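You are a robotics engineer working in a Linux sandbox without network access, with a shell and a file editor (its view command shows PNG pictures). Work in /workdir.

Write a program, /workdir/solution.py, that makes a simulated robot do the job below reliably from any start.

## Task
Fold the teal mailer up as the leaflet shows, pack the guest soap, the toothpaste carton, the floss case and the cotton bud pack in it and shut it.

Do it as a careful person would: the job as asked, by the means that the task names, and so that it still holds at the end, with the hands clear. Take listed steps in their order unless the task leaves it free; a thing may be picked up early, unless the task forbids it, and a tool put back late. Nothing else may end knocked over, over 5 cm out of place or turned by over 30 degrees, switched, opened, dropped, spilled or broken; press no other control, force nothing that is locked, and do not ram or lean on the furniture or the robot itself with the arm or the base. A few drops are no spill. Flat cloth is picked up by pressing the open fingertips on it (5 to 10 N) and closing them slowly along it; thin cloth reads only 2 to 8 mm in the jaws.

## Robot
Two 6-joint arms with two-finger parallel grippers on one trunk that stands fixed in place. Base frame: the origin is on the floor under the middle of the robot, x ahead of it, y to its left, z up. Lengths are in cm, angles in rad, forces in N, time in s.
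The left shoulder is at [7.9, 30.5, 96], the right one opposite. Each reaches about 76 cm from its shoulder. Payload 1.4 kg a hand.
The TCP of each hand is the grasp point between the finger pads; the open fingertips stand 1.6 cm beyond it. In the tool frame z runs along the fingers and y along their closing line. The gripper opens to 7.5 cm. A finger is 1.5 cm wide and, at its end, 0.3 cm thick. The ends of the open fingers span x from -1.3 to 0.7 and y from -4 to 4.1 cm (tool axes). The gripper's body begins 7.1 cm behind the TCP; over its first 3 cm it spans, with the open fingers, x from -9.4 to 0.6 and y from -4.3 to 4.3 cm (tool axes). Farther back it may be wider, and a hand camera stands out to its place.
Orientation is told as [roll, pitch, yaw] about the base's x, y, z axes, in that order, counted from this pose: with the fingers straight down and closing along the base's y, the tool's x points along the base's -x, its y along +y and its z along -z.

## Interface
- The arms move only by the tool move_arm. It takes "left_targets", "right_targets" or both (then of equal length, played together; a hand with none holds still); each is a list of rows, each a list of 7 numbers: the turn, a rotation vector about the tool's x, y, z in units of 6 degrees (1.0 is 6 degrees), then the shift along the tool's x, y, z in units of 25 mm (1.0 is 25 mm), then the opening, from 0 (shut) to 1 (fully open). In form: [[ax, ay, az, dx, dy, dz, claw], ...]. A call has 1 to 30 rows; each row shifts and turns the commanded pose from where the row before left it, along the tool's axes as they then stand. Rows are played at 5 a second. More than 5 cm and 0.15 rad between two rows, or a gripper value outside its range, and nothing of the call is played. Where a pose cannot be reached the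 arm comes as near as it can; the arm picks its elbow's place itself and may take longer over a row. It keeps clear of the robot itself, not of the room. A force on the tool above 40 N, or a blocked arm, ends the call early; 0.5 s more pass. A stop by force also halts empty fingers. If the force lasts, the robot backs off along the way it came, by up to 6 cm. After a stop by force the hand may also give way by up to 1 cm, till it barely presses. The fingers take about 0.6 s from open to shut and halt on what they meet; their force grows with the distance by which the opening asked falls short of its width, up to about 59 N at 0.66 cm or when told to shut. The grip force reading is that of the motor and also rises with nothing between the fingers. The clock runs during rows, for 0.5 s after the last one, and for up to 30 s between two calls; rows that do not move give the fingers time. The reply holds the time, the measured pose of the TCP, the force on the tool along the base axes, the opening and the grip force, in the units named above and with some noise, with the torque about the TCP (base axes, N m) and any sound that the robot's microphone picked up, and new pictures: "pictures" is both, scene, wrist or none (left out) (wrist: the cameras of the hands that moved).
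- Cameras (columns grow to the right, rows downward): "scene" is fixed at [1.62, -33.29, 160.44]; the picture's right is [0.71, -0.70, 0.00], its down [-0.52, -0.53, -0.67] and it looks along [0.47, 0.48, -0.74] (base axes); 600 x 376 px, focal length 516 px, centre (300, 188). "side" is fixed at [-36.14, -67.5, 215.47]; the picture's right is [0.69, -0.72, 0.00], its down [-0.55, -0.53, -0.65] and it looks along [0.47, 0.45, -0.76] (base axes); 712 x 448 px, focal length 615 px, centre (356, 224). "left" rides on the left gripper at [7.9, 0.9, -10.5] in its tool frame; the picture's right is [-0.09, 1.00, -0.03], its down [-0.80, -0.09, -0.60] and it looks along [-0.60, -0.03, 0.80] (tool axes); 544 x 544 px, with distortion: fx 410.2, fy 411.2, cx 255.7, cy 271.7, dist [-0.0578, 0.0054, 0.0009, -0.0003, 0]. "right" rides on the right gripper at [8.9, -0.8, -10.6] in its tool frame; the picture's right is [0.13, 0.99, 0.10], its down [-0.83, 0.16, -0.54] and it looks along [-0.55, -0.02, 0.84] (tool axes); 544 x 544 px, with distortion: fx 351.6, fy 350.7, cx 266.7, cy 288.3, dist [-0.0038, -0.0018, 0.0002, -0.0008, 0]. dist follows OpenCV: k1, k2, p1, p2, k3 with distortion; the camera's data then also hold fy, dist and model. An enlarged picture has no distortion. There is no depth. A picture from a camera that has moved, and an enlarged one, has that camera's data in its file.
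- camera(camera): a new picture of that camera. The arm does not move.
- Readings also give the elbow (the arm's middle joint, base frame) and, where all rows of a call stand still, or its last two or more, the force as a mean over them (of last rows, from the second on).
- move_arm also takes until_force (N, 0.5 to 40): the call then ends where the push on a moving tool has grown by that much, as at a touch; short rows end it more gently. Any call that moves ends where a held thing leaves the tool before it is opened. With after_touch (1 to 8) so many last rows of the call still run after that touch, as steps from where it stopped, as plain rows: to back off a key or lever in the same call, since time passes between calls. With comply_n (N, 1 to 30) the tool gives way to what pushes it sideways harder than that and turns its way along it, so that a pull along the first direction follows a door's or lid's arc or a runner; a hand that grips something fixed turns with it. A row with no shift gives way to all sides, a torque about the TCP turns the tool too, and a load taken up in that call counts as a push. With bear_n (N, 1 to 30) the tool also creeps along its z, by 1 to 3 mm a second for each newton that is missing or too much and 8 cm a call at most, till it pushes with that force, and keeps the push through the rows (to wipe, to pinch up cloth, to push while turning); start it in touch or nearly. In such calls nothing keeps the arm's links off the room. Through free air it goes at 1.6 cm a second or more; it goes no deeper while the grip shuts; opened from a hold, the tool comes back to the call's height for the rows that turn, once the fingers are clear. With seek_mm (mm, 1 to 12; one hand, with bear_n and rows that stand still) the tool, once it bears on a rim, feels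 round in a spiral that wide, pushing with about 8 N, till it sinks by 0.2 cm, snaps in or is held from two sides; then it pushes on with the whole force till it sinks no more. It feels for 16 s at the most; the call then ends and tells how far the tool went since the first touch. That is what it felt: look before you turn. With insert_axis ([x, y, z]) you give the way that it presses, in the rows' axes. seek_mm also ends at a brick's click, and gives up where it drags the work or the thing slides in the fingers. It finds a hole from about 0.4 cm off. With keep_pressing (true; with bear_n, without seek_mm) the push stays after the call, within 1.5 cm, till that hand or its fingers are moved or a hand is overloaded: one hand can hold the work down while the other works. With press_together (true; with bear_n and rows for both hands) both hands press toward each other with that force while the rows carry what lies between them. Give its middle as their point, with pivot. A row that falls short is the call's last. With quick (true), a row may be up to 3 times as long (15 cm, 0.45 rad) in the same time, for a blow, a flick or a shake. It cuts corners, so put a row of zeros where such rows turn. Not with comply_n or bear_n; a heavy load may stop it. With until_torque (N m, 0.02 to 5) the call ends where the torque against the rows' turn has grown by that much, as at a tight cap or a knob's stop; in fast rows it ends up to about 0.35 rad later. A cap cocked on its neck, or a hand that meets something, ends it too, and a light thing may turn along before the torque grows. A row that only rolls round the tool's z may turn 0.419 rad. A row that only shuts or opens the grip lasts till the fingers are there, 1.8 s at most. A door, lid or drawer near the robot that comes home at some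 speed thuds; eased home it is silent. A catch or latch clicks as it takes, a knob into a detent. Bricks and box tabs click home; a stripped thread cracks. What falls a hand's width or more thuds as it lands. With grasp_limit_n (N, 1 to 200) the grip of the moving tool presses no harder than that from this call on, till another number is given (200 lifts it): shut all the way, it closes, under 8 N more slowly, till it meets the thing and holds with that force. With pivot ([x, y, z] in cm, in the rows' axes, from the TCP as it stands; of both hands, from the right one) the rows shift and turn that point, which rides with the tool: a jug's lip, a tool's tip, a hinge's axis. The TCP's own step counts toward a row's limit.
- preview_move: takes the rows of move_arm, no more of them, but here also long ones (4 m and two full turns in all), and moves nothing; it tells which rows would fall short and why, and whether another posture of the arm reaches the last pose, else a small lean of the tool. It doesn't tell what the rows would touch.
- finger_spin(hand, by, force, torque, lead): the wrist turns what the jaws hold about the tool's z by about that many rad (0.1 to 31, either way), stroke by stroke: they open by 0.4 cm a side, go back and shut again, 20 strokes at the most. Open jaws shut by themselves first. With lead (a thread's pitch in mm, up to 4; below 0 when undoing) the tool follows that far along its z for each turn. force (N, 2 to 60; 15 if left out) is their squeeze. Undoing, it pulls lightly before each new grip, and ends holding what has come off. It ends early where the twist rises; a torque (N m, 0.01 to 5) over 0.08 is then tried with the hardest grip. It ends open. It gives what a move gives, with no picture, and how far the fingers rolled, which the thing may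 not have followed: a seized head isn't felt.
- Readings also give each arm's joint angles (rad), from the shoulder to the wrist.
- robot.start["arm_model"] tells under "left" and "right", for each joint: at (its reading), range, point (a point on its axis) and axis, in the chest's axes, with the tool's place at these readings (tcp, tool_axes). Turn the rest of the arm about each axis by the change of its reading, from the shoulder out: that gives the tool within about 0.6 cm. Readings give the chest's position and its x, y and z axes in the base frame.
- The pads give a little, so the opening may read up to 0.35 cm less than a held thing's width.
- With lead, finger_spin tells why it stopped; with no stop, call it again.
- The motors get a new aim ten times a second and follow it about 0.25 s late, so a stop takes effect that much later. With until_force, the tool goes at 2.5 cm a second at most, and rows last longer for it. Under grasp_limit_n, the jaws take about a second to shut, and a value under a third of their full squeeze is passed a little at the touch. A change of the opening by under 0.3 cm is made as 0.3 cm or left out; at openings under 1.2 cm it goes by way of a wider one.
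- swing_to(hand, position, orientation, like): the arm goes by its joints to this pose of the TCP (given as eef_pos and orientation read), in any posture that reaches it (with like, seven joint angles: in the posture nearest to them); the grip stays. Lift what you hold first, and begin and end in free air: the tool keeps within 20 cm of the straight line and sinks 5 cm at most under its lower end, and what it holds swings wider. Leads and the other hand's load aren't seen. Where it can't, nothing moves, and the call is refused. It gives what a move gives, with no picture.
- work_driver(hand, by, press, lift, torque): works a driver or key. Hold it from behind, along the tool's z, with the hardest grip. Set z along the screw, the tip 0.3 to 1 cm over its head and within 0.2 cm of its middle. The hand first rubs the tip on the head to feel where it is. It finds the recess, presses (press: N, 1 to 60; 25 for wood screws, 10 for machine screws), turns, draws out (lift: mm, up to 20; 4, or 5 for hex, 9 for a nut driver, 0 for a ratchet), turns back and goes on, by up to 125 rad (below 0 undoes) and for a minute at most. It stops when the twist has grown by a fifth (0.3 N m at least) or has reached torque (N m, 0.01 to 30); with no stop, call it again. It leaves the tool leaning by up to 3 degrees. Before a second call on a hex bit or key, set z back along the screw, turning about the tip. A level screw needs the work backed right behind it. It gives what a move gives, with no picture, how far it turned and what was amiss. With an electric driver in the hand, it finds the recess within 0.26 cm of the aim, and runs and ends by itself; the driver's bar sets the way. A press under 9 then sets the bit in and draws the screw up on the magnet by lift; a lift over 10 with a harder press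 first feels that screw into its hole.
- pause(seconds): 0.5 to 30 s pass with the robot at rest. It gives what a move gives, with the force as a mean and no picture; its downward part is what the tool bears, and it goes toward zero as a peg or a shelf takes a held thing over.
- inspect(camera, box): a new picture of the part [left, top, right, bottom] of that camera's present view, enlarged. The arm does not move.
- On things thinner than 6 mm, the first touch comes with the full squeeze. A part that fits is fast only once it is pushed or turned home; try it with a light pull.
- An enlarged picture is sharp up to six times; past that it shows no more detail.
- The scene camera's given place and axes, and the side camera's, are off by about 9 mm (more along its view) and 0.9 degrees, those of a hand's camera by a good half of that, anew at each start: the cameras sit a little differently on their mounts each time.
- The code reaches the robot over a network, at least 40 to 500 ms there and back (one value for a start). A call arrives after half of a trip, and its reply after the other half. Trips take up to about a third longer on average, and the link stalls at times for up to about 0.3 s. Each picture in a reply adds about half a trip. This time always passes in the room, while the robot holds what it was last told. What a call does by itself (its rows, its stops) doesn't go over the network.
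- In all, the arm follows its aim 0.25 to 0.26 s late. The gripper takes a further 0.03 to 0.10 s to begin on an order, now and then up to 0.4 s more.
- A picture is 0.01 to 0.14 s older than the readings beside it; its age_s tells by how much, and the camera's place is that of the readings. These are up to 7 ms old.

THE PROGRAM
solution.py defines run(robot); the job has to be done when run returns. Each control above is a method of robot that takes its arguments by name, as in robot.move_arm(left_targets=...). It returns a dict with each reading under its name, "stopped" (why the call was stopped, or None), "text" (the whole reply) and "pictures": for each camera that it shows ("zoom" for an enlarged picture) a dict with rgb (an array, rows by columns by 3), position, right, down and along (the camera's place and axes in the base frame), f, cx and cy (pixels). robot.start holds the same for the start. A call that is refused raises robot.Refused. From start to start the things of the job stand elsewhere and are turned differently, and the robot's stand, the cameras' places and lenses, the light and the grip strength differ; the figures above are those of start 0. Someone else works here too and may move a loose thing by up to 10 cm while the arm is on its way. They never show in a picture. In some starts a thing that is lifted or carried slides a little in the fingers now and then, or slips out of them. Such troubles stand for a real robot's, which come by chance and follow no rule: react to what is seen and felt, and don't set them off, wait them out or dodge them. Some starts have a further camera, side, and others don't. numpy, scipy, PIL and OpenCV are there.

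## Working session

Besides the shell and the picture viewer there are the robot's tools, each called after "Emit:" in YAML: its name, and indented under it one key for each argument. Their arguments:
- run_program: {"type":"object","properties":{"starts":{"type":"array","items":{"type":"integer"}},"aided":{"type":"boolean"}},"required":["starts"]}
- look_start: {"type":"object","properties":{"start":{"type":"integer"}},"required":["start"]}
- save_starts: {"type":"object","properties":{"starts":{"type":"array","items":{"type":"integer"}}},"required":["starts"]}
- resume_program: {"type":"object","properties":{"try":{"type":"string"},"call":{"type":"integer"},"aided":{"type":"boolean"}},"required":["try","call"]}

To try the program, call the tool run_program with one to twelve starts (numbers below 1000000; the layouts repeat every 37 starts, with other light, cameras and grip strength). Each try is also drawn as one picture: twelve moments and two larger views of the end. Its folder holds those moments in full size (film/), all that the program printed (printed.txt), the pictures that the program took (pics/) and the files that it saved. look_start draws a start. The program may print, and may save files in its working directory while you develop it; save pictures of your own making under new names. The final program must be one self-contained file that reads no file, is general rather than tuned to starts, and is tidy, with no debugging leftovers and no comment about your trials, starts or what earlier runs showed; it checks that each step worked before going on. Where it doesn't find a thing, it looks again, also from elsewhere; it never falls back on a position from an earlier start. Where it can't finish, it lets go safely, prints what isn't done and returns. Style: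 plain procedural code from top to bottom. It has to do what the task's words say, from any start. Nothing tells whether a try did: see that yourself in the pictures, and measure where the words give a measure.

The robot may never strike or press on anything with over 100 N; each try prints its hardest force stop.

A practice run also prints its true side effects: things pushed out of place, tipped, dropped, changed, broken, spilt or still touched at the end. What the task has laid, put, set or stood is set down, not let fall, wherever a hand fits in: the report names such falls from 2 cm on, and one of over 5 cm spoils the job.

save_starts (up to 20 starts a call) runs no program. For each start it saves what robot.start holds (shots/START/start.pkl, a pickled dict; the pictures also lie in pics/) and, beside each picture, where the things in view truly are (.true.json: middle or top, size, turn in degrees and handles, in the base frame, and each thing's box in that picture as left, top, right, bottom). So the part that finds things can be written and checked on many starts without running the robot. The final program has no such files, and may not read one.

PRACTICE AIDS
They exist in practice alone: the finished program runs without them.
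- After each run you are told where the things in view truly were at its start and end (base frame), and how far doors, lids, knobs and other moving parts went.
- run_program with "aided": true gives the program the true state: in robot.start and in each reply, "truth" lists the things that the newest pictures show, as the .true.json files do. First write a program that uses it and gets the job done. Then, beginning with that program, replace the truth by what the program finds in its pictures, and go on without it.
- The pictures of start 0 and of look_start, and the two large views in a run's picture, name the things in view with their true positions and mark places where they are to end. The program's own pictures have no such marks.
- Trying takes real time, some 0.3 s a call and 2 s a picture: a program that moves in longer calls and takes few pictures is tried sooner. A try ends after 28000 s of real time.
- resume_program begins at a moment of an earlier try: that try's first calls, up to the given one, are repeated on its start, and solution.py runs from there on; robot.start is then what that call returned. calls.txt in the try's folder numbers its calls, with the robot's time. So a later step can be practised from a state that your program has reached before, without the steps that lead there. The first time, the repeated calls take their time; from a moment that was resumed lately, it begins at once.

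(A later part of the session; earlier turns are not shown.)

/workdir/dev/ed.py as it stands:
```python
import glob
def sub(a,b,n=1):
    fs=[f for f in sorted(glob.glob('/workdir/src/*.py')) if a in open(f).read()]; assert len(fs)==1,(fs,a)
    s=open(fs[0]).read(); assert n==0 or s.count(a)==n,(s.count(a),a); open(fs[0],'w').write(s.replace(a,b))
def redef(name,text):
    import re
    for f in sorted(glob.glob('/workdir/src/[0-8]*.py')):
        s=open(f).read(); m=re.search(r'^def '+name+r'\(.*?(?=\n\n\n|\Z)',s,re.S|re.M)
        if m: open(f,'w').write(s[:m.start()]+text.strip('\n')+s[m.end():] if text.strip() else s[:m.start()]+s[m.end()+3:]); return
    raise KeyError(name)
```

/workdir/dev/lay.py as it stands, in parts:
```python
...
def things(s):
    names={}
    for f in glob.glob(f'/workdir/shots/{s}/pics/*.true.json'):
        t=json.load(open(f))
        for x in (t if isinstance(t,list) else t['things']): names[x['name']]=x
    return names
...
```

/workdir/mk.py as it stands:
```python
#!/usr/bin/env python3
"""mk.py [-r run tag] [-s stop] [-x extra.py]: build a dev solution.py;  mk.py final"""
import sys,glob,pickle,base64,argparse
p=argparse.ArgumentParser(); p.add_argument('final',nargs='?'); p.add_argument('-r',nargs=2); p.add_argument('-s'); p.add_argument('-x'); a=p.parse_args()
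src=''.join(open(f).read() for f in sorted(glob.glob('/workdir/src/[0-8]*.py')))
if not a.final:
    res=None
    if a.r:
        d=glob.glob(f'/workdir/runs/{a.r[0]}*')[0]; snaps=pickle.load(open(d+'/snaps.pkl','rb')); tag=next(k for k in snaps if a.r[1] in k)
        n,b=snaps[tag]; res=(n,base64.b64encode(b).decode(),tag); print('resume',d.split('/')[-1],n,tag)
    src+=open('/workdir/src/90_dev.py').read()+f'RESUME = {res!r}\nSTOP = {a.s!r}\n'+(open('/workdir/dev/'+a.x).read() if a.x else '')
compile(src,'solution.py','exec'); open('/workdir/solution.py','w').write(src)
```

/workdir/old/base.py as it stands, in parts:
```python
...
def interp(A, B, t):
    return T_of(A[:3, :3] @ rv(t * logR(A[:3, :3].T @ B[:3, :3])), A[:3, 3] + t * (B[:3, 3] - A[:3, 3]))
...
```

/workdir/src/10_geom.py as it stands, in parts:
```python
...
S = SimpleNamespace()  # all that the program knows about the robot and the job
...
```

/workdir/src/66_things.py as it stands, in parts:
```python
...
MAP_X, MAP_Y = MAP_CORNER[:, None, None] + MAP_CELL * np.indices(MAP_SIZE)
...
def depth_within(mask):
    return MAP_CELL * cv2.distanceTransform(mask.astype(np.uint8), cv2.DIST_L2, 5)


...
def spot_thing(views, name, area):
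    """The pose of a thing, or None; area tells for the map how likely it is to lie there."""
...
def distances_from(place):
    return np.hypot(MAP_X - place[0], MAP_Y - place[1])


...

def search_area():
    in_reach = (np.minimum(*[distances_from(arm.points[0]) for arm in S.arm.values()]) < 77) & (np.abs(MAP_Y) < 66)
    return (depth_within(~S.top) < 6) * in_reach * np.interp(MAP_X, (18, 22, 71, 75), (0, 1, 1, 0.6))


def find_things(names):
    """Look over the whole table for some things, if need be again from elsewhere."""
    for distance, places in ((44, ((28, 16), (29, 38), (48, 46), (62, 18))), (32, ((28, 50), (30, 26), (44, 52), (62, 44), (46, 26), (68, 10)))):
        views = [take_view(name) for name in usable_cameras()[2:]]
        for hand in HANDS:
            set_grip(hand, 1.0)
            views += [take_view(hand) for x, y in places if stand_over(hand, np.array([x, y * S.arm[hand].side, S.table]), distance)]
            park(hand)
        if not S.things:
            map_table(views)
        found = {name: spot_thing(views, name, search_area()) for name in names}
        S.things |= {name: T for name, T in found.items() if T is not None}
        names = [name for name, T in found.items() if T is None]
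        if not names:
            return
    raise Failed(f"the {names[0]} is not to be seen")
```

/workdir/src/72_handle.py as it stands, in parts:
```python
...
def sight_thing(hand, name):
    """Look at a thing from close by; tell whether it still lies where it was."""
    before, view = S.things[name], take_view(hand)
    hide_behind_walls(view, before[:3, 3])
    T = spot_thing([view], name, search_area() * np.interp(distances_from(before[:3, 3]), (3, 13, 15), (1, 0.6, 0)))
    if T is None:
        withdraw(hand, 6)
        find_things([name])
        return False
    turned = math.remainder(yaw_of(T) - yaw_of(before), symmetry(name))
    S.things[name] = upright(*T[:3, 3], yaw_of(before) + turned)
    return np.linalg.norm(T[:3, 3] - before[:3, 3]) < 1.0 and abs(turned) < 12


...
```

```bash
cd /workdir && python3 - <<'E'
exec(open('dev/ed.py').read())
redef('search_area','''
def search_area(name):
    """How likely a thing is to lie at each place of the map."""
    in_reach = (np.minimum(*[distances_from(arm.points[0]) for arm in S.arm.values()]) < 77) & (np.abs(MAP_Y) < 66)
    near = np.interp(distances_from(S.things[name][:3, 3]), (13, 20), (1, 0.6)) if name in S.things else 1
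    return (depth_within(~S.top) < 6) * in_reach * near * np.interp(MAP_X, (18, 22, 71, 75, 85), (0, 1, 1, 0.6, 0.35))
''')
sub('spot_thing(views, name, search_area())','spot_thing(views, name, search_area(name))')
sub('name, search_area() * np','name, search_area(name) * np')
E
./mk.py -r 107_start47 'set the floss case aside#1' -s 'lay the flat'
```

```text
resume 107_start47 106 set the floss case aside#1
```

Emit:
resume_program:
  try: "107_start47"
  call: 106
  aided: true

```text
start 47: the program ran to its end; ended at 296 s after 25 calls; force stops 0; side effects: none; picture: runs/108_start47/film.png
truly, at the start (base frame, cm): teal mailer middle [46.2, 5.8, 75.0], turned -115.0 degrees; guest soap middle [65.4, 37.4, 75.8], turned 102.0 degrees; teal mailer inside top [46.6, 5.6, 75.1], turned -115.0 degrees; toothpaste carton middle [57.7, -21.8, 75.8], turned 95.0 degrees; floss case middle [70.6, -29.8, 75.7], turned 63.0 degrees; cotton bud pack middle [48.1, 37.0, 75.7], turned -121.0 degrees; teal mailer front wall middle [38.2, 9.6, 75.0], turned to 0.0 degrees (shut 90.0, open 0.0); teal mailer left front ear middle [43.6, 20.9, 75.0], turned to -0.0 degrees (shut 90.0, open 0.0); teal mailer right front ear middle [32.9, -1.9, 75.0], turned to -0.0 degrees (shut 90.0, open 0.0); teal mailer left outer wall middle [52.0, 17.9, 75.0], turned to -0.0 degrees (shut 90.0, open 0.0); teal mailer right outer wall middle [40.5, -6.4, 75.0], turned to -0.0 degrees (shut 90.0, open 0.0); teal mailer left wall top middle [53.4, 20.9, 75.0], turned to 0.0 degrees (shut 90.0, open 0.0); teal mailer right wall top middle [39.1, -9.4, 75.0], turned to 0.0 degrees (shut 90.0, open 0.0); teal mailer back wall middle [54.3, 1.9, 75.0], turned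 to -0.0 degrees (shut 90.0, open 0.0); teal mailer left inner wall middle [54.8, 23.9, 75.0], turned to 0.0 degrees (shut 90.0, open 0.0); teal mailer right inner wall middle [37.6, -12.4, 75.0], turned to 0.0 degrees (shut 90.0, open 0.0)
truly, at the end (base frame, cm): 
truly, parts that move: teal mailer front wall turns from 90 (shut) to 0 (open) degrees: 0 at the start, 0 to 0 on the way, 0 at the end; teal mailer left front ear turns from 90 (shut) to 0 (open) degrees: -0 at the start, -0 to -0 on the way, -0 at the end; teal mailer right front ear turns from 90 (shut) to 0 (open) degrees: -0 at the start, -0 to -0 on the way, -0 at the end; teal mailer left outer wall turns from 90 (shut) to 0 (open) degrees: -0 at the start, -0 to -0 on the way, -0 at the end; teal mailer right outer wall turns from 90 (shut) to 0 (open) degrees: -0 at the start, -0 to -0 on the way, -0 at the end; teal mailer left wall top turns from 90 (shut) to 0 (open) degrees: 0 at the start, 0 to 0 on the way, 0 at the end; teal mailer right wall top turns from 90 (shut) to 0 (open) degrees: 0 at the start, 0 to 0 on the way, 0 at the end; teal mailer back wall turns from 90 (shut) to 0 (open) degrees: -0 at the start, -0 to -0 on the way, -0 at the end
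calls 131 pics 6 real 162 retries ['set the floss case aside', 'set the floss case aside']
```

```bash
cd /workdir && cp -r src old/src_108 && ./mk.py final && wc solution.py && python -c "import ast;ast.parse(open('solution.py').read())" && grep -n "truth\|open(\|pickle" solution.py | head; tail -20 runs/108_start47/log.txt
```

```text
  2400  15252 114016 solution.py
== set the floss case aside#1: call 106 t=239.3
   sight[110] False case 78.0,-37.4,-26
== set the floss case aside#2: call 110 t=252.3
   sight[118] True case 71.0,-38.2,-22
== set the floss case aside#3: call 118 t=275.7
   sight[120] True case 71.1,-38.0,-20
   sight[129] True case 56.2,-41.1,0
   look[130-131] sisc q0.65 at 46.7,6.2,-115 moved -0.0,-0.0,-0 
== lay the flat mailer straight#1: call 131 t=294.6
```

Emit:
run_program:
  starts: [32,33,34,35,36,1030,1009,1008,1001,1015,1021,1026]
  aided: false

```text
start 32: the program ran to its end; ended at 791 s after 357 calls; force stops 0; side effects: none; picture: runs/109_start32/film.png
truly, at the start (base frame, cm): teal mailer middle [32.3, 4.1, 73.6], turned -92.0 degrees; guest soap middle [41.8, -19.9, 74.4], turned 44.0 degrees; teal mailer inside top [32.7, 4.1, 73.7], turned -92.0 degrees; toothpaste carton middle [38.0, 49.5, 74.4], turned 151.0 degrees; floss case middle [56.1, 32.3, 74.3], turned -57.0 degrees; cotton bud pack middle [46.2, -27.8, 74.3], turned 160.0 degrees; teal mailer right front ear middle [23.2, -8.2, 73.6], turned to -0.0 degrees (shut 90.0, open 0.0); teal mailer right outer wall middle [32.0, -9.3, 73.6], turned to -0.0 degrees (shut 90.0, open 0.0); teal mailer right wall top middle [31.9, -12.6, 73.6], turned to 0.0 degrees (shut 90.0, open 0.0); teal mailer left front ear middle [23.9, 17.0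, 73.6], turned to -0.0 degrees (shut 90.0, open 0.0); teal mailer left outer wall middle [32.7, 17.5, 73.6], turned to -0.0 degrees (shut 90.0, open 0.0); teal mailer right inner wall middle [31.8, -16.0, 73.6], turned to 0.0 degrees (shut 90.0, open 0.0); teal mailer left wall top middle [32.8, 20.9, 73.6], turned to 0.0 degrees (shut 90.0, open 0.0); teal mailer front wall middle [23.4, 4.4, 73.6], turned to 0.0 degrees (shut 90.0, open 0.0); teal mailer left inner wall middle [32.9, 24.2, 73.6], turned to 0.0 degrees (shut 90.0, open 0.0); teal mailer right back ear middle [40.8, -8.7, 73.6], turned to 0.0 degrees (shut 90.0, open 0.0)
truly, at the end (base frame, cm): teal mailer middle [39.9, 5.7, 73.6], turned -176.0 degrees; guest soap middle [40.7, -40.9, 74.4], turned 0.0 degrees; teal mailer inside top [39.9, 5.3, 73.7], turned -176.0 degrees; toothpaste carton middle [38.0, 49.5, 74.4], turned 151.0 degrees; floss case middle [47.4, 39.9, 74.3], turned -91.0 degrees; cotton bud pack middle [54.9, -41.0, 74.3], turned 179.0 degrees; teal mailer right front ear middle [26.7, 13.6, 74.4], turned to -0.0 degrees (shut 90.0, open 0.0)
truly, parts that move: teal mailer right front ear turns from 90 (shut) to 0 (open) degrees: -0 at the start, -0 to -0 on the way, -0 at the end; teal mailer right outer wall turns from 90 (shut) to 0 (open) degrees: -0 at the start, -0 to -0 on the way, 0 at the end; teal mailer right wall top turns from 90 (shut) to 0 (open) degrees: 0 at the start, 0 to 0 on the way, -0 at the end; teal mailer left front ear turns from 90 (shut) to 0 (open) degrees: -0 at the start, -0 to -0 on the way, 0 at the end; teal mailer left outer wall turns from 90 (shut) to 0 (open) degrees: -0 at the start, -0 to -0 on the way, 0 at the end; teal mailer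 right inner wall turns from 90 (shut) to 0 (open) degrees: 0 at the start, 0 to 0 on the way, 0 at the end; teal mailer left wall top turns from 90 (shut) to 0 (open) degrees: 0 at the start, 0 to 0 on the way, -0 at the end; teal mailer front wall turns from 90 (shut) to 0 (open) degrees: 0 at the start, 0 to 37 on the way, 16.8 at the end
Not finished: could not fold the front wall: the right hand cannot get to [36.6  4.3 76.4]. The steps after that are not done either.

start 33: the program ran to its end; ended at 1624 s after 797 calls; force stops 0; side effects: none; picture: runs/109_start33/film.png
truly, at the start (base frame, cm): teal mailer middle [41.5, 11.6, 74.1], turned -106.0 degrees; guest soap middle [60.8, 47.2, 75.0], turned 150.0 degrees; teal mailer inside top [41.9, 11.5, 74.3], turned -106.0 degrees; toothpaste carton middle [38.3, 49.5, 75.0], turned 121.0 degrees; floss case middle [39.7, -27.7, 74.8], turned -25.0 degrees; cotton bud pack middle [27.9, -20.5, 74.9], turned 133.0 degrees; teal mailer right front ear middle [29.5, 1.9, 74.1], turned to -0.0 degrees (shut 90.0, open 0.0); teal mailer right inner wall middle [35.9, -7.8, 74.1], turned to 0.0 degrees (shut 90.0, open 0.0); teal mailer right wall top middle [36.8, -4.6, 74.1], turned to 0.0 degrees (shut 90.0, open 0.0); teal mailer right outer wall middle [37.8, -1.3, 74.1], turned to -0.0 degrees (shut 90.0, open 0.0); teal mailer left front ear middle [36.5, 26.1, 74.1], turned to -0.0 degrees (shut 90.0, open 0.0); teal mailer front wall middle [32.9, 14.1, 74.1], turned to 0.0 degrees (shut 90.0, open 0.0); teal mailer right back ear middle [46.4, -3.0, 74.1], turned to 0.0 degrees (shut 90.0, open 0.0); teal mailer left outer wall middle [45.2, 24.4, 74.1], turned to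 -0.0 degrees (shut 90.0, open 0.0); teal mailer left wall top middle [46.1, 27.7, 74.1], turned to 0.0 degrees (shut 90.0, open 0.0); teal mailer left inner wall middle [47.1, 30.9, 74.1], turned to 0.0 degrees (shut 90.0, open 0.0)
truly, at the end (base frame, cm): teal mailer middle [42.7, -0.1, 74.1], turned -90.0 degrees; guest soap middle [45.2, 4.2, 75.3], turned 90.0 degrees; teal mailer inside top [43.1, -0.1, 74.3], turned -90.0 degrees; toothpaste carton middle [40.6, 2.7, 75.3], turned -89.0 degrees; floss case middle [40.2, -5.5, 75.1], turned 91.0 degrees; cotton bud pack middle [45.6, -3.9, 75.2], turned -89.0 degrees
truly, parts that move: teal mailer right front ear turns from 90 (shut) to 0 (open) degrees: -0 at the start, -23.1 to 172 on the way, 89.5 at the end; teal mailer right inner wall turns from 90 (shut) to 0 (open) degrees: 0 at the start, 0 to 110.7 on the way, 85.9 at the end; teal mailer right wall top turns from 90 (shut) to 0 (open) degrees: 0 at the start, -0.2 to 99 on the way, 93.4 at the end; teal mailer right outer wall turns from 90 (shut) to 0 (open) degrees: -0 at the start, -0 to 90.4 on the way, 89.6 at the end; teal mailer left front ear turns from 90 (shut) to 0 (open) degrees: -0 at the start, -23.1 to 171.9 on the way, 89.5 at the end; teal mailer front wall turns from 90 (shut) to 0 (open) degrees: 0 at the start, 0 to 144.6 on the way, 89.2 at the end; teal mailer right back ear turns from 90 (shut) to 0 (open) degrees: 0 at the start, -28 to 172 on the way, 89.5 at the end; teal mailer left outer wall turns from 90 (shut) to 0 (open) degrees: -0 at the start, -0 to 90.8 on the way, 89.5 at the end
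The mailer is folded, packed and shut.

start 34: the program ran to its end; ended at 1588 s after 718 calls; force stops 0; side effects: none; picture: runs/109_start34/film.png
truly, at the start (base frame, cm): teal mailer middle [43.8, -1.0, 73.6], turned 154.0 degrees; guest soap middle [49.6, 28.1, 74.5], turned 153.0 degrees; teal mailer inside top [43.6, -1.3, 73.8], turned 154.0 degrees; toothpaste carton middle [40.7, 22.4, 74.5], turned -2.0 degrees; floss case middle [37.8, -37.7, 74.3], turned 5.0 degrees; cotton bud pack middle [47.6, -42.5, 74.4], turned 147.0 degrees; teal mailer tuck flap middle [32.2, -24.4, 73.6], turned to -0.0 degrees (shut 90.0, open 0.0); teal mailer lid middle [35.9, -16.9, 73.6], turned to -0.0 degrees (shut 90.0, open 0.0); teal mailer right inner wall middle [25.7, 7.9, 73.6], turned to -0.0 degrees (shut 90.0, open 0.0); teal mailer right lid wing middle [25.6, -11.9, 73.6], turned to 0.0 degrees (shut 90.0, open 0.0); teal mailer right wall top middle [28.7, 6.5, 73.6], turned to -0.0 degrees (shut 90.0, open 0.0); teal mailer left lid wing middle [46.2, -22.0, 73.6], turned to 0.0 degrees (shut 90.0, open 0.0); teal mailer right outer wall middle [31.8, 5.0, 73.6], turned to -0.0 degrees (shut 90.0, open 0.0); teal mailer back wall middle [39.8, -9.0, 73.6], turned to -0.0 degrees (shut 90.0, open 0.0); teal mailer right front ear middle [36.4, 12.5, 73.6], turned to -0.0 degrees (shut 90.0, open 0.0); teal mailer right back ear middle [28.6, -3.3, 73.6], turned to 0.0 degrees (shut 90.0, open 0.0)
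truly, at the end (base frame, cm): teal mailer middle [42.2, 0.6, 73.6], turned -89.0 degrees; guest soap middle [44.9, 5.2, 74.8], turned 92.0 degrees; teal mailer inside top [42.6, 0.6, 73.8], turned -89.0 degrees; toothpaste carton middle [40.1, 3.6, 74.8], turned -89.0 degrees; floss case middle [39.7, -4.3, 74.6], turned 90.0 degrees; cotton bud pack middle [45.4, -3.6, 74.7], turned -91.0 degrees
truly, parts that move: teal mailer tuck flap turns from 90 (shut) to 0 (open) degrees: -0 at the start, -0 to 134.6 on the way, 90.2 at the end; teal mailer lid turns from 90 (shut) to 0 (open) degrees: -0 at the start, -42.9 to 91.2 on the way, 89.4 at the end; teal mailer right inner wall turns from 90 (shut) to 0 (open) degrees: -0 at the start, -0 to 109.6 on the way, 89.6 at the end; teal mailer right lid wing turns from 90 (shut) to 0 (open) degrees: 0 at the start, 0 to 172 on the way, 95.1 at the end; teal mailer right wall top turns from 90 (shut) to 0 (open) degrees: -0 at the start, -0.2 to 98.8 on the way, 89.8 at the end; teal mailer left lid wing turns from 90 (shut) to 0 (open) degrees: 0 at the start, -0.8 to 172 on the way, 94 at the end; teal mailer right outer wall turns from 90 (shut) to 0 (open) degrees: -0 at the start, -0 to 90.5 on the way, 89.5 at the end; teal mailer back wall turns from 90 (shut) to 0 (open) degrees: -0 at the start, -0 to 149 on the way, 91.3 at the end
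The mailer is folded, packed and shut.

start 35: the program ran to its end; ended at 1627 s after 794 calls; force stops 0; side effects: none; picture: runs/109_start35/film.png
truly, at the start (base frame, cm): teal mailer middle [44.2, -5.4, 74.6], turned -108.0 degrees; guest soap middle [34.5, -40.6, 75.5], turned 105.0 degrees; teal mailer inside top [44.6, -5.5, 74.8], turned -108.0 degrees; toothpaste carton middle [58.7, 27.9, 75.5], turned -152.0 degrees; floss case middle [47.6, 23.1, 75.3], turned 108.0 degrees; cotton bud pack middle [52.7, -39.9, 75.4], turned 30.0 degrees; teal mailer right inner wall middle [38.1, -24.5, 74.6], turned to 0.0 degrees (shut 90.0, open 0.0); teal mailer right wall top middle [39.1, -21.4, 74.6], turned to 0.0 degrees (shut 90.0, open 0.0); teal mailer right front ear middle [32.0, -14.7, 74.6], turned to -0.0 degrees (shut 90.0, open 0.0); teal mailer left front ear middle [39.7, 9.3, 74.6], turned to -0.0 degrees (shut 90.0, open 0.0); teal mailer right outer wall middle [40.1, -18.1, 74.6], turned to -0.0 degrees (shut 90.0, open 0.0); teal mailer front wall middle [35.7, -2.6, 74.6], turned to 0.0 degrees (shut 90.0, open 0.0); teal mailer right back ear middle [48.8, -20.1, 74.6], turned to 0.0 degrees (shut 90.0, open 0.0); teal mailer left outer wall middle [48.3, 7.4, 74.6], turned to -0.0 degrees (shut 90.0, open 0.0); teal mailer left wall top middle [49.4, 10.6, 74.6], turned to 0.0 degrees (shut 90.0, open 0.0); teal mailer left inner wall middle [50.4, 13.8, 74.6], turned to 0.0 degrees (shut 90.0, open 0.0)
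truly, at the end (base frame, cm): teal mailer middle [41.9, 0.4, 74.6], turned -89.0 degrees; guest soap middle [44.5, 4.6, 75.8], turned -90.0 degrees; teal mailer inside top [42.3, 0.4, 74.8], turned -89.0 degrees; toothpaste carton middle [39.8, 3.0, 75.8], turned 90.0 degrees; floss case middle [39.1, -5.2, 75.6], turned -3.0 degrees; cotton bud pack middle [44.9, -3.7, 75.7], turned 90.0 degrees
truly, parts that move: teal mailer right inner wall turns from 90 (shut) to 0 (open) degrees: 0 at the start, 0 to 108.3 on the way, 89.2 at the end; teal mailer right wall top turns from 90 (shut) to 0 (open) degrees: 0 at the start, 0 to 99.1 on the way, 90.1 at the end; teal mailer right front ear turns from 90 (shut) to 0 (open) degrees: -0 at the start, -27.9 to 172 on the way, 89.5 at the end; teal mailer left front ear turns from 90 (shut) to 0 (open) degrees: -0 at the start, -27.9 to 171.9 on the way, 89.5 at the end; teal mailer right outer wall turns from 90 (shut) to 0 (open) degrees: -0 at the start, -0 to 90.5 on the way, 89.5 at the end; teal mailer front wall turns from 90 (shut) to 0 (open) degrees: 0 at the start, 0 to 146.8 on the way, 89.3 at the end; teal mailer right back ear turns from 90 (shut) to 0 (open) degrees: 0 at the start, -22.1 to 172 on the way, 89.5 at the end; teal mailer left outer wall turns from 90 (shut) to 0 (open) degrees: -0 at the start, -0 to 90.5 on the way, 89.5 at the end
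The mailer is folded, packed and shut.

start 36: the program ran to its end; ended at 1627 s after 743 calls; force stops 0; side effects: none; picture: runs/109_start36/film.png
truly, at the start (base frame, cm): teal mailer middle [44.1, 2.6, 73.7], turned -122.0 degrees; guest soap middle [47.7, -32.2, 74.5], turned -52.0 degrees; teal mailer inside top [44.4, 2.4, 73.8], turned -122.0 degrees; toothpaste carton middle [49.1, 30.3, 74.5], turned 49.0 degrees; floss case middle [42.4, -25.6, 74.4], turned 117.0 degrees; cotton bud pack middle [31.5, 33.8, 74.4], turned 47.0 degrees; teal mailer right wall top middle [35.1, -11.6, 73.7], turned to 0.0 degrees (shut 90.0, open 0.0); teal mailer right inner wall middle [33.3, -14.4, 73.7], turned to 0.0 degrees (shut 90.0, open 0.0); teal mailer right outer wall middle [36.9, -8.7, 73.7], turned to -0.0 degrees (shut 90.0, open 0.0); teal mailer front wall middle [36.6, 7.4, 73.7], turned to 0.0 degrees (shut 90.0, open 0.0); teal mailer right front ear middle [29.9, -3.3, 73.7], turned to -0.0 degrees (shut 90.0, open 0.0); teal mailer right back ear middle [44.8, -12.8, 73.7], turned to 0.0 degrees (shut 90.0, open 0.0); teal mailer left front ear middle [43.4, 18.0, 73.7], turned to -0.0 degrees (shut 90.0, open 0.0); teal mailer left outer wall middle [51.3, 13.9, 73.7], turned to -0.0 degrees (shut 90.0, open 0.0); teal mailer back wall middle [51.7, -2.2, 73.7], turned to -0.0 degrees (shut 90.0, open 0.0); teal mailer right lid wing middle [53.0, -16.6, 73.7], turned to 0.0 degrees (shut 90.0, open 0.0)
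truly, at the end (base frame, cm): teal mailer middle [41.6, 0.1, 73.7], turned -90.0 degrees; guest soap middle [43.9, 4.4, 74.8], turned 90.0 degrees; teal mailer inside top [42.0, 0.1, 73.8], turned -90.0 degrees; toothpaste carton middle [39.3, 2.8, 74.8], turned -90.0 degrees; floss case middle [38.8, -5.0, 74.7], turned -173.0 degrees; cotton bud pack middle [44.5, -3.5, 74.7], turned -88.0 degrees
truly, parts that move: teal mailer right wall top turns from 90 (shut) to 0 (open) degrees: 0 at the start, 0 to 99 on the way, 91.4 at the end; teal mailer right inner wall turns from 90 (shut) to 0 (open) degrees: 0 at the start, 0 to 110.7 on the way, 87.9 at the end; teal mailer right outer wall turns from 90 (shut) to 0 (open) degrees: -0 at the start, -0 to 90.5 on the way, 89.6 at the end; teal mailer front wall turns from 90 (shut) to 0 (open) degrees: 0 at the start, 0 to 145.9 on the way, 89.6 at the end; teal mailer right front ear turns from 90 (shut) to 0 (open) degrees: -0 at the start, -26.6 to 172 on the way, 89.5 at the end; teal mailer right back ear turns from 90 (shut) to 0 (open) degrees: 0 at the start, -27.9 to 172 on the way, 89.5 at the end; teal mailer left front ear turns from 90 (shut) to 0 (open) degrees: -0 at the start, -26.6 to 171.9 on the way, 89.5 at the end; teal mailer left outer wall turns from 90 (shut) to 0 (open) degrees: -0 at the start, -0 to 90.5 on the way, 89.6 at the end
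The mailer is folded, packed and shut.

start 1030: the program ran to its end; ended at 1772 s after 730 calls; force stops 0; side effects: none; picture: runs/109_start1030/film.png
truly, at the start (base frame, cm): teal mailer middle [52.1, -0.6, 74.2], turned 26.0 degrees; guest soap middle [50.0, 31.8, 75.0], turned -146.0 degrees; teal mailer inside top [51.9, -0.2, 74.3], turned 26.0 degrees; toothpaste carton middle [74.2, -15.4, 75.0], turned -4.0 degrees; floss case middle [53.3, -23.0, 74.9], turned 15.0 degrees; cotton bud pack middle [53.2, 50.0, 74.9], turned 68.0 degrees; teal mailer tuck flap middle [40.7, 23.0, 74.2], turned to -0.0 degrees (shut 90.0, open 0.0); teal mailer left front ear middle [44.5, -14.0, 74.2], turned to -0.0 degrees (shut 90.0, open 0.0); teal mailer left inner wall middle [34.0, -9.3, 74.2], turned to -0.0 degrees (shut 90.0, open 0.0); teal mailer left wall top middle [36.9, -7.9, 74.2], turned to -0.0 degrees (shut 90.0, open 0.0); teal mailer lid middle [44.3, 15.4, 74.2], turned to -0.0 degrees (shut 90.0, open 0.0); teal mailer left outer wall middle [40.0, -6.4, 74.2], turned to -0.0 degrees (shut 90.0, open 0.0); teal mailer left lid wing middle [34.0, 10.5, 74.2], turned to 0.0 degrees (shut 90.0, open 0.0)
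truly, at the end (base frame, cm): teal mailer middle [44.9, 0.3, 74.2], turned -90.0 degrees; guest soap middle [47.6, 4.5, 75.3], turned 91.0 degrees; teal mailer inside top [45.3, 0.3, 74.3], turned -90.0 degrees; toothpaste carton middle [42.9, 2.9, 75.3], turned 89.0 degrees; floss case middle [42.5, -5.2, 75.2], turned 97.0 degrees; cotton bud pack middle [47.9, -3.0, 75.2], turned -89.0 degrees
truly, parts that move: teal mailer tuck flap turns from 90 (shut) to 0 (open) degrees: -0 at the start, -0 to 133.1 on the way, 88.4 at the end; teal mailer left front ear turns from 90 (shut) to 0 (open) degrees: -0 at the start, -26.6 to 172 on the way, 89.6 at the end; teal mailer left inner wall turns from 90 (shut) to 0 (open) degrees: -0 at the start, -0 to 109.4 on the way, 90.7 at the end; teal mailer left wall top turns from 90 (shut) to 0 (open) degrees: -0 at the start, -0.1 to 98 on the way, 88.6 at the end; teal mailer lid turns from 90 (shut) to 0 (open) degrees: -0 at the start, -39.2 to 91.2 on the way, 91.2 at the end; teal mailer left outer wall turns from 90 (shut) to 0 (open) degrees: -0 at the start, -0.4 to 90.6 on the way, 89.6 at the end; teal mailer left lid wing turns from 90 (shut) to 0 (open) degrees: 0 at the start, 0 to 172 on the way, 94.8 at the end; teal mailer left back ear turns from 90 (shut) to 0 (open) degrees: 0 at the start, -27.9 to 171.8 on the way, 89.5 at the end
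The mailer is folded, packed and shut.

start 1009: the program ran to its end; ended at 1564 s after 755 calls; force stops 0; side effects: none; picture: runs/109_start1009/film.png
truly, at the start (base frame, cm): teal mailer middle [46.2, 5.8, 75.0], turned -115.0 degrees; guest soap middle [65.4, 37.4, 75.8], turned 102.0 degrees; teal mailer inside top [46.6, 5.6, 75.1], turned -115.0 degrees; toothpaste carton middle [57.7, -21.8, 75.8], turned 95.0 degrees; floss case middle [70.6, -29.8, 75.7], turned 63.0 degrees; cotton bud pack middle [48.1, 37.0, 75.7], turned -121.0 degrees; teal mailer right inner wall middle [37.6, -12.4, 75.0], turned to 0.0 degrees (shut 90.0, open 0.0); teal mailer left front ear middle [43.6, 20.9, 75.0], turned to -0.0 degrees (shut 90.0, open 0.0); teal mailer right wall top middle [39.1, -9.4, 75.0], turned to 0.0 degrees (shut 90.0, open 0.0); teal mailer left inner wall middle [54.8, 23.9, 75.0], turned to 0.0 degrees (shut 90.0, open 0.0); teal mailer right outer wall middle [40.5, -6.4, 75.0], turned to -0.0 degrees (shut 90.0, open 0.0)
truly, at the end (base frame, cm): teal mailer middle [41.4, -0.7, 75.0], turned -90.0 degrees; guest soap middle [44.0, 3.3, 76.1], turned 90.0 degrees; teal mailer inside top [41.8, -0.7, 75.1], turned -90.0 degrees; toothpaste carton middle [39.3, 2.5, 76.1], turned -93.0 degrees; floss case middle [39.0, -5.8, 76.0], turned -177.0 degrees; cotton bud pack middle [44.5, -4.8, 76.0], turned 89.0 degrees
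truly, parts that move: teal mailer right inner wall turns from 90 (shut) to 0 (open) degrees: 0 at the start, 0 to 110.6 on the way, 86.2 at the end; teal mailer left front ear turns from 90 (shut) to 0 (open) degrees: -0 at the start, -44.1 to 171.9 on the way, 89.5 at the end; teal mailer right wall top turns from 90 (shut) to 0 (open) degrees: 0 at the start, -0.4 to 99.1 on the way, 93.1 at the end; teal mailer left inner wall turns from 90 (shut) to 0 (open) degrees: 0 at the start, 0 to 110.3 on the way, 85.3 at the end; teal mailer right outer wall turns from 90 (shut) to 0 (open) degrees: -0 at the start, -0.1 to 90.5 on the way, 89.6 at the end; teal mailer front wall turns from 90 (shut) to 0 (open) degrees: 0 at the start, 0 to 150.7 on the way, 89.3 at the end; teal mailer right front ear turns from 90 (shut) to 0 (open) degrees: -0 at the start, -44.1 to 171.1 on the way, 89.5 at the end; teal mailer left outer wall turns from 90 (shut) to 0 (open) degrees: -0 at the start, -0 to 90.5 on the way, 89.6 at the end
The mailer is folded, packed and shut.

start 1008: the program ran to its end; ended at 1570 s after 739 calls; force stops 0; side effects: none; picture: runs/109_start1008/film.png
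truly, at the start (base frame, cm): teal mailer middle [53.1, 9.4, 73.9], turned 48.0 degrees; guest soap middle [69.4, -10.4, 74.7], turned -122.0 degrees; teal mailer inside top [52.8, 9.7, 74.0], turned 48.0 degrees; toothpaste carton middle [67.1, 38.7, 74.7], turned 122.0 degrees; floss case middle [52.6, 40.7, 74.6], turned -77.0 degrees; cotton bud pack middle [39.8, -18.3, 74.6], turned -139.0 degrees; teal mailer left inner wall middle [39.8, -5.6, 73.9], turned to 0.0 degrees (shut 90.0, open 0.0); teal mailer left wall top middle [42.0, -3.1, 73.9], turned to 0.0 degrees (shut 90.0, open 0.0); teal mailer left back ear middle [38.1, 5.8, 73.9], turned to 0.0 degrees (shut 90.0, open 0.0); teal mailer left lid wing middle [32.2, 12.7, 73.9], turned to 0.0 degrees (shut 90.0, open 0.0); teal mailer left outer wall middle [44.2, -0.6, 73.9], turned to -0.0 degrees (shut 90.0, open 0.0); teal mailer left front ear middle [51.3, -5.9, 73.9], turned to -0.0 degrees (shut 90.0, open 0.0); teal mailer back wall middle [46.4, 15.4, 73.9], turned to -0.0 degrees (shut 90.0, open 0.0); teal mailer lid middle [39.8, 21.2, 73.9], turned to -0.0 degrees (shut 90.0, open 0.0); teal mailer tuck flap middle [33.5, 26.8, 73.9], turned to -0.0 degrees (shut 90.0, open 0.0); teal mailer front wall middle [59.8, 3.5, 73.9], turned to 0.0 degrees (shut 90.0, open 0.0)
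truly, at the end (base frame, cm): teal mailer middle [40.7, -0.1, 73.9], turned -89.0 degrees; guest soap middle [43.4, 3.8, 75.0], turned -89.0 degrees; teal mailer inside top [41.1, -0.1, 74.0], turned -89.0 degrees; toothpaste carton middle [38.8, 2.4, 75.0], turned 91.0 degrees; floss case middle [38.3, -6.0, 74.9], turned 179.0 degrees; cotton bud pack middle [43.9, -4.0, 74.9], turned -90.0 degrees
truly, parts that move: teal mailer left inner wall turns from 90 (shut) to 0 (open) degrees: 0 at the start, 0 to 111 on the way, 90 at the end; teal mailer left wall top turns from 90 (shut) to 0 (open) degrees: 0 at the start, 0 to 99 on the way, 89.4 at the end; teal mailer left back ear turns from 90 (shut) to 0 (open) degrees: 0 at the start, -33.4 to 172 on the way, 89.6 at the end; teal mailer left lid wing turns from 90 (shut) to 0 (open) degrees: 0 at the start, 0 to 172 on the way, 94 at the end; teal mailer left outer wall turns from 90 (shut) to 0 (open) degrees: -0 at the start, -0.9 to 90.4 on the way, 89.6 at the end; teal mailer left front ear turns from 90 (shut) to 0 (open) degrees: -0 at the start, -30.7 to 172 on the way, 89.7 at the end; teal mailer back wall turns from 90 (shut) to 0 (open) degrees: -0 at the start, -0 to 148.1 on the way, 91 at the end; teal mailer lid turns from 90 (shut) to 0 (open) degrees: -0 at the start, -40.6 to 91.3 on the way, 91.2 at the end
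The mailer is folded, packed and shut.

start 1001: the program ran to its end; ended at 1551 s after 711 calls; force stops 0; side effects: none; picture: runs/109_start1001/film.png
truly, at the start (base frame, cm): teal mailer middle [44.3, 0.1, 73.8], turned -86.0 degrees; guest soap middle [57.4, 19.9, 74.6], turned 105.0 degrees; teal mailer inside top [44.7, 0.2, 73.9], turned -86.0 degrees; toothpaste carton middle [43.6, 29.6, 74.6], turned 152.0 degrees; floss case middle [37.9, -30.4, 74.5], turned 31.0 degrees; cotton bud pack middle [35.0, -24.1, 74.5], turned -172.0 degrees; teal mailer right front ear middle [36.3, -13.0, 73.8], turned to -0.0 degrees (shut 90.0, open 0.0); teal mailer right wall top middle [45.4, -16.6, 73.8], turned to 0.0 degrees (shut 90.0, open 0.0); teal mailer right outer wall middle [45.2, -13.2, 73.8], turned to -0.0 degrees (shut 90.0, open 0.0); teal mailer right inner wall middle [45.6, -19.9, 73.8], turned to 0.0 degrees (shut 90.0, open 0.0); teal mailer front wall middle [35.4, -0.5, 73.8], turned to 0.0 degrees (shut 90.0, open 0.0); teal mailer right back ear middle [53.9, -11.8, 73.8], turned to 0.0 degrees (shut 90.0, open 0.0); teal mailer left front ear middle [34.6, 12.1, 73.8], turned to -0.0 degrees (shut 90.0, open 0.0); teal mailer back wall middle [53.2, 0.8, 73.8], turned to -0.0 degrees (shut 90.0, open 0.0); teal mailer left outer wall middle [43.3, 13.5, 73.8], turned to -0.0 degrees (shut 90.0, open 0.0); teal mailer left wall top middle [43.1, 16.9, 73.8], turned to 0.0 degrees (shut 90.0, open 0.0)
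truly, at the end (base frame, cm): teal mailer middle [40.9, -0.2, 73.8], turned -90.0 degrees; guest soap middle [43.4, 3.8, 74.9], turned 90.0 degrees; teal mailer inside top [41.3, -0.2, 73.9], turned -90.0 degrees; toothpaste carton middle [38.9, 2.6, 74.9], turned 90.0 degrees; floss case middle [38.4, -4.9, 74.8], turned 88.0 degrees; cotton bud pack middle [44.2, -3.7, 74.8], turned -91.0 degrees
truly, parts that move: teal mailer right front ear turns from 90 (shut) to 0 (open) degrees: -0 at the start, -27.9 to 172 on the way, 89.5 at the end; teal mailer right wall top turns from 90 (shut) to 0 (open) degrees: 0 at the start, 0 to 98.7 on the way, 93.4 at the end; teal mailer right outer wall turns from 90 (shut) to 0 (open) degrees: -0 at the start, -0 to 90.5 on the way, 89.6 at the end; teal mailer right inner wall turns from 90 (shut) to 0 (open) degrees: 0 at the start, 0 to 108.1 on the way, 85.9 at the end; teal mailer front wall turns from 90 (shut) to 0 (open) degrees: 0 at the start, 0 to 146.8 on the way, 89.4 at the end; teal mailer right back ear turns from 90 (shut) to 0 (open) degrees: 0 at the start, -13.7 to 172 on the way, 89.5 at the end; teal mailer left front ear turns from 90 (shut) to 0 (open) degrees: -0 at the start, -27.9 to 169 on the way, 89.5 at the end; teal mailer back wall turns from 90 (shut) to 0 (open) degrees: -0 at the start, -0 to 146.9 on the way, 91 at the end
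The mailer is folded, packed and shut.

start 1015: the program ran to its end; ended at 1475 s after 722 calls; force stops 0; side effects: none; picture: runs/109_start1015/film.png
truly, at the start (base frame, cm): teal mailer middle [40.8, 7.9, 73.8], turned -107.0 degrees; guest soap middle [71.6, -8.0, 74.7], turned -172.0 degrees; teal mailer inside top [41.2, 7.8, 74.0], turned -107.0 degrees; toothpaste carton middle [55.9, 34.5, 74.7], turned 126.0 degrees; floss case middle [45.6, 50.3, 74.5], turned -66.0 degrees; cotton bud pack middle [36.1, -19.7, 74.6], turned -71.0 degrees; teal mailer right front ear middle [28.8, -1.7, 73.8], turned to -0.0 degrees (shut 90.0, open 0.0); teal mailer right outer wall middle [37.0, -5.0, 73.8], turned to -0.0 degrees (shut 90.0, open 0.0); teal mailer right wall top middle [36.0, -8.2, 73.8], turned to 0.0 degrees (shut 90.0, open 0.0); teal mailer right inner wall middle [35.1, -11.4, 73.8], turned to 0.0 degrees (shut 90.0, open 0.0); teal mailer front wall middle [32.3, 10.4, 73.8], turned to 0.0 degrees (shut 90.0, open 0.0); teal mailer right back ear middle [45.7, -6.7, 73.8], turned to 0.0 degrees (shut 90.0, open 0.0); teal mailer back wall middle [49.4, 5.3, 73.8], turned to -0.0 degrees (shut 90.0, open 0.0); teal mailer left front ear middle [36.0, 22.5, 73.8], turned to -0.0 degrees (shut 90.0, open 0.0); teal mailer right lid wing middle [54.7, -8.2, 73.8], turned to 0.0 degrees (shut 90.0, open 0.0); teal mailer left outer wall middle [44.6, 20.7, 73.8], turned to -0.0 degrees (shut 90.0, open 0.0)
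truly, at the end (base frame, cm): teal mailer middle [42.1, 0.0, 73.8], turned -89.0 degrees; guest soap middle [44.8, 4.0, 75.0], turned -90.0 degrees; teal mailer inside top [42.5, 0.0, 74.0], turned -89.0 degrees; toothpaste carton middle [40.0, 2.9, 75.0], turned 92.0 degrees; floss case middle [39.6, -5.5, 74.8], turned 179.0 degrees; cotton bud pack middle [45.3, -3.8, 74.9], turned -90.0 degrees
truly, parts that move: teal mailer right front ear turns from 90 (shut) to 0 (open) degrees: -0 at the start, -26.1 to 167.8 on the way, 89.5 at the end; teal mailer right outer wall turns from 90 (shut) to 0 (open) degrees: -0 at the start, -0 to 90.5 on the way, 89.5 at the end; teal mailer right wall top turns from 90 (shut) to 0 (open) degrees: 0 at the start, -0.4 to 99 on the way, 90.2 at the end; teal mailer right inner wall turns from 90 (shut) to 0 (open) degrees: 0 at the start, 0 to 108.4 on the way, 89.1 at the end; teal mailer front wall turns from 90 (shut) to 0 (open) degrees: 0 at the start, 0 to 145.7 on the way, 89.3 at the end; teal mailer right back ear turns from 90 (shut) to 0 (open) degrees: 0 at the start, -25.1 to 172 on the way, 89.5 at the end; teal mailer back wall turns from 90 (shut) to 0 (open) degrees: -0 at the start, -0 to 145.3 on the way, 90.8 at the end; teal mailer left front ear turns from 90 (shut) to 0 (open) degrees: -0 at the start, -26.1 to 172 on the way, 89.5 at the end
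The mailer is folded, packed and shut.

start 1021: the program ran to its end; ended at 1559 s after 729 calls; force stops 0; side effects: none; picture: runs/109_start1021/film.png
truly, at the start (base frame, cm): teal mailer middle [41.7, 5.6, 74.7], turned -54.0 degrees; guest soap middle [34.8, 35.2, 75.5], turned 13.0 degrees; teal mailer inside top [42.0, 5.9, 74.8], turned -54.0 degrees; toothpaste carton middle [41.7, -32.3, 75.5], turned -59.0 degrees; floss case middle [39.0, -21.4, 75.4], turned 80.0 degrees; cotton bud pack middle [42.5, 42.4, 75.4], turned -123.0 degrees; teal mailer left wall top middle [31.7, 19.2, 74.7], turned to 0.0 degrees (shut 90.0, open 0.0); teal mailer left outer wall middle [33.7, 16.4, 74.7], turned to -0.0 degrees (shut 90.0, open 0.0); teal mailer left inner wall middle [29.8, 21.8, 74.7], turned to 0.0 degrees (shut 90.0, open 0.0); teal mailer left back ear middle [41.3, 21.0, 74.7], turned to 0.0 degrees (shut 90.0, open 0.0); teal mailer front wall middle [34.5, 0.3, 74.7], turned to 0.0 degrees (shut 90.0, open 0.0); teal mailer right front ear middle [42.1, -9.7, 74.7], turned to -0.0 degrees (shut 90.0, open 0.0); teal mailer left front ear middle [27.1, 10.6, 74.7], turned to -0.0 degrees (shut 90.0, open 0.0); teal mailer left lid wing middle [49.3, 25.4, 74.7], turned to 0.0 degrees (shut 90.0, open 0.0); teal mailer back wall middle [48.9, 11.0, 74.7], turned to -0.0 degrees (shut 90.0, open 0.0); teal mailer right outer wall middle [49.7, -5.1, 74.7], turned to -0.0 degrees (shut 90.0, open 0.0)
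truly, at the end (base frame, cm): teal mailer middle [40.7, 0.0, 74.7], turned -90.0 degrees; guest soap middle [43.2, 4.1, 75.8], turned -89.0 degrees; teal mailer inside top [41.1, 0.0, 74.8], turned -90.0 degrees; toothpaste carton middle [38.5, 2.8, 75.8], turned 89.0 degrees; floss case middle [38.4, -5.0, 75.7], turned -175.0 degrees; cotton bud pack middle [43.8, -4.1, 75.7], turned 89.0 degrees
truly, parts that move: teal mailer left wall top turns from 90 (shut) to 0 (open) degrees: 0 at the start, -1.1 to 99.2 on the way, 88.8 at the end; teal mailer left outer wall turns from 90 (shut) to 0 (open) degrees: -0 at the start, -0.1 to 90.4 on the way, 89.6 at the end; teal mailer left inner wall turns from 90 (shut) to 0 (open) degrees: 0 at the start, 0 to 108.4 on the way, 90.6 at the end; teal mailer left back ear turns from 90 (shut) to 0 (open) degrees: 0 at the start, -54.5 to 172 on the way, 89.5 at the end; teal mailer front wall turns from 90 (shut) to 0 (open) degrees: 0 at the start, 0 to 146.8 on the way, 89.2 at the end; teal mailer right front ear turns from 90 (shut) to 0 (open) degrees: -0 at the start, -27.9 to 172 on the way, 89.5 at the end; teal mailer left front ear turns from 90 (shut) to 0 (open) degrees: -0 at the start, -27.9 to 171.9 on the way, 89.6 at the end; teal mailer left lid wing turns from 90 (shut) to 0 (open) degrees: 0 at the start, 0 to 172 on the way, 93.7 at the end
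The mailer is folded, packed and shut.

start 1026: the program ran to its end; ended at 1584 s after 703 calls; force stops 0; side effects: none; picture: runs/109_start1026/film.png
truly, at the start (base frame, cm): teal mailer middle [43.7, -2.7, 74.8], turned -112.0 degrees; guest soap middle [35.4, 33.7, 75.7], turned -56.0 degrees; teal mailer inside top [44.1, -2.8, 75.0], turned -112.0 degrees; toothpaste carton middle [36.1, -29.7, 75.7], turned -15.0 degrees; floss case middle [49.3, -40.8, 75.5], turned -127.0 degrees; cotton bud pack middle [51.9, 26.4, 75.6], turned 126.0 degrees; teal mailer left front ear middle [40.2, 12.3, 74.8], turned to -0.0 degrees (shut 90.0, open 0.0); teal mailer front wall middle [35.4, 0.6, 74.8], turned to 0.0 degrees (shut 90.0, open 0.0); teal mailer left outer wall middle [48.7, 9.8, 74.8], turned to -0.0 degrees (shut 90.0, open 0.0); teal mailer left wall top middle [49.9, 12.9, 74.8], turned to 0.0 degrees (shut 90.0, open 0.0); teal mailer right front ear middle [30.9, -11.1, 74.8], turned to -0.0 degrees (shut 90.0, open 0.0); teal mailer right inner wall middle [36.3, -21.4, 74.8], turned to 0.0 degrees (shut 90.0, open 0.0); teal mailer right wall top middle [37.5, -18.3, 74.8], turned to 0.0 degrees (shut 90.0, open 0.0); teal mailer left inner wall middle [51.2, 16.0, 74.8], turned to 0.0 degrees (shut 90.0, open 0.0); teal mailer right outer wall middle [38.8, -15.1, 74.8], turned to -0.0 degrees (shut 90.0, open 0.0); teal mailer left back ear middle [56.6, 5.8, 74.8], turned to 0.0 degrees (shut 90.0, open 0.0)
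truly, at the end (base frame, cm): teal mailer middle [41.6, -0.4, 74.8], turned -90.0 degrees; guest soap middle [44.5, 4.2, 76.0], turned -87.0 degrees; teal mailer inside top [42.0, -0.4, 75.0], turned -90.0 degrees; toothpaste carton middle [39.5, 2.2, 76.0], turned 88.0 degrees; floss case middle [39.4, -5.7, 75.8], turned 2.0 degrees; cotton bud pack middle [44.9, -4.3, 75.9], turned 90.0 degrees
truly, parts that move: teal mailer left front ear turns from 90 (shut) to 0 (open) degrees: -0 at the start, -27 to 169.3 on the way, 89.5 at the end; teal mailer front wall turns from 90 (shut) to 0 (open) degrees: 0 at the start, 0 to 146 on the way, 89.4 at the end; teal mailer left outer wall turns from 90 (shut) to 0 (open) degrees: -0 at the start, -0 to 90.5 on the way, 89.5 at the end; teal mailer left wall top turns from 90 (shut) to 0 (open) degrees: 0 at the start, 0 to 97.9 on the way, 88.5 at the end; teal mailer right front ear turns from 90 (shut) to 0 (open) degrees: -0 at the start, -27 to 172 on the way, 89.5 at the end; teal mailer right inner wall turns from 90 (shut) to 0 (open) degrees: 0 at the start, 0 to 110.4 on the way, 90.1 at the end; teal mailer right wall top turns from 90 (shut) to 0 (open) degrees: 0 at the start, -0.1 to 98.9 on the way, 89.2 at the end; teal mailer left inner wall turns from 90 (shut) to 0 (open) degrees: 0 at the start, 0 to 110 on the way, 90.9 at the end
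The mailer is folded, packed and shut.
```

```bash
cd /workdir && cp solution.py old/solution_109.py && cat runs/109_start32/printed.txt && ls runs/109_start32 && ls runs/109_start32/pics | wc -l && wc -l runs/109_start32/calls.txt
```

```text
Not finished: could not fold the front wall: the right hand cannot get to [36.6  4.3 76.4]. The steps after that are not done either.
calls.txt
film
film.png
pics
printed.txt
solution.py
198
357 runs/109_start32/calls.txt
```

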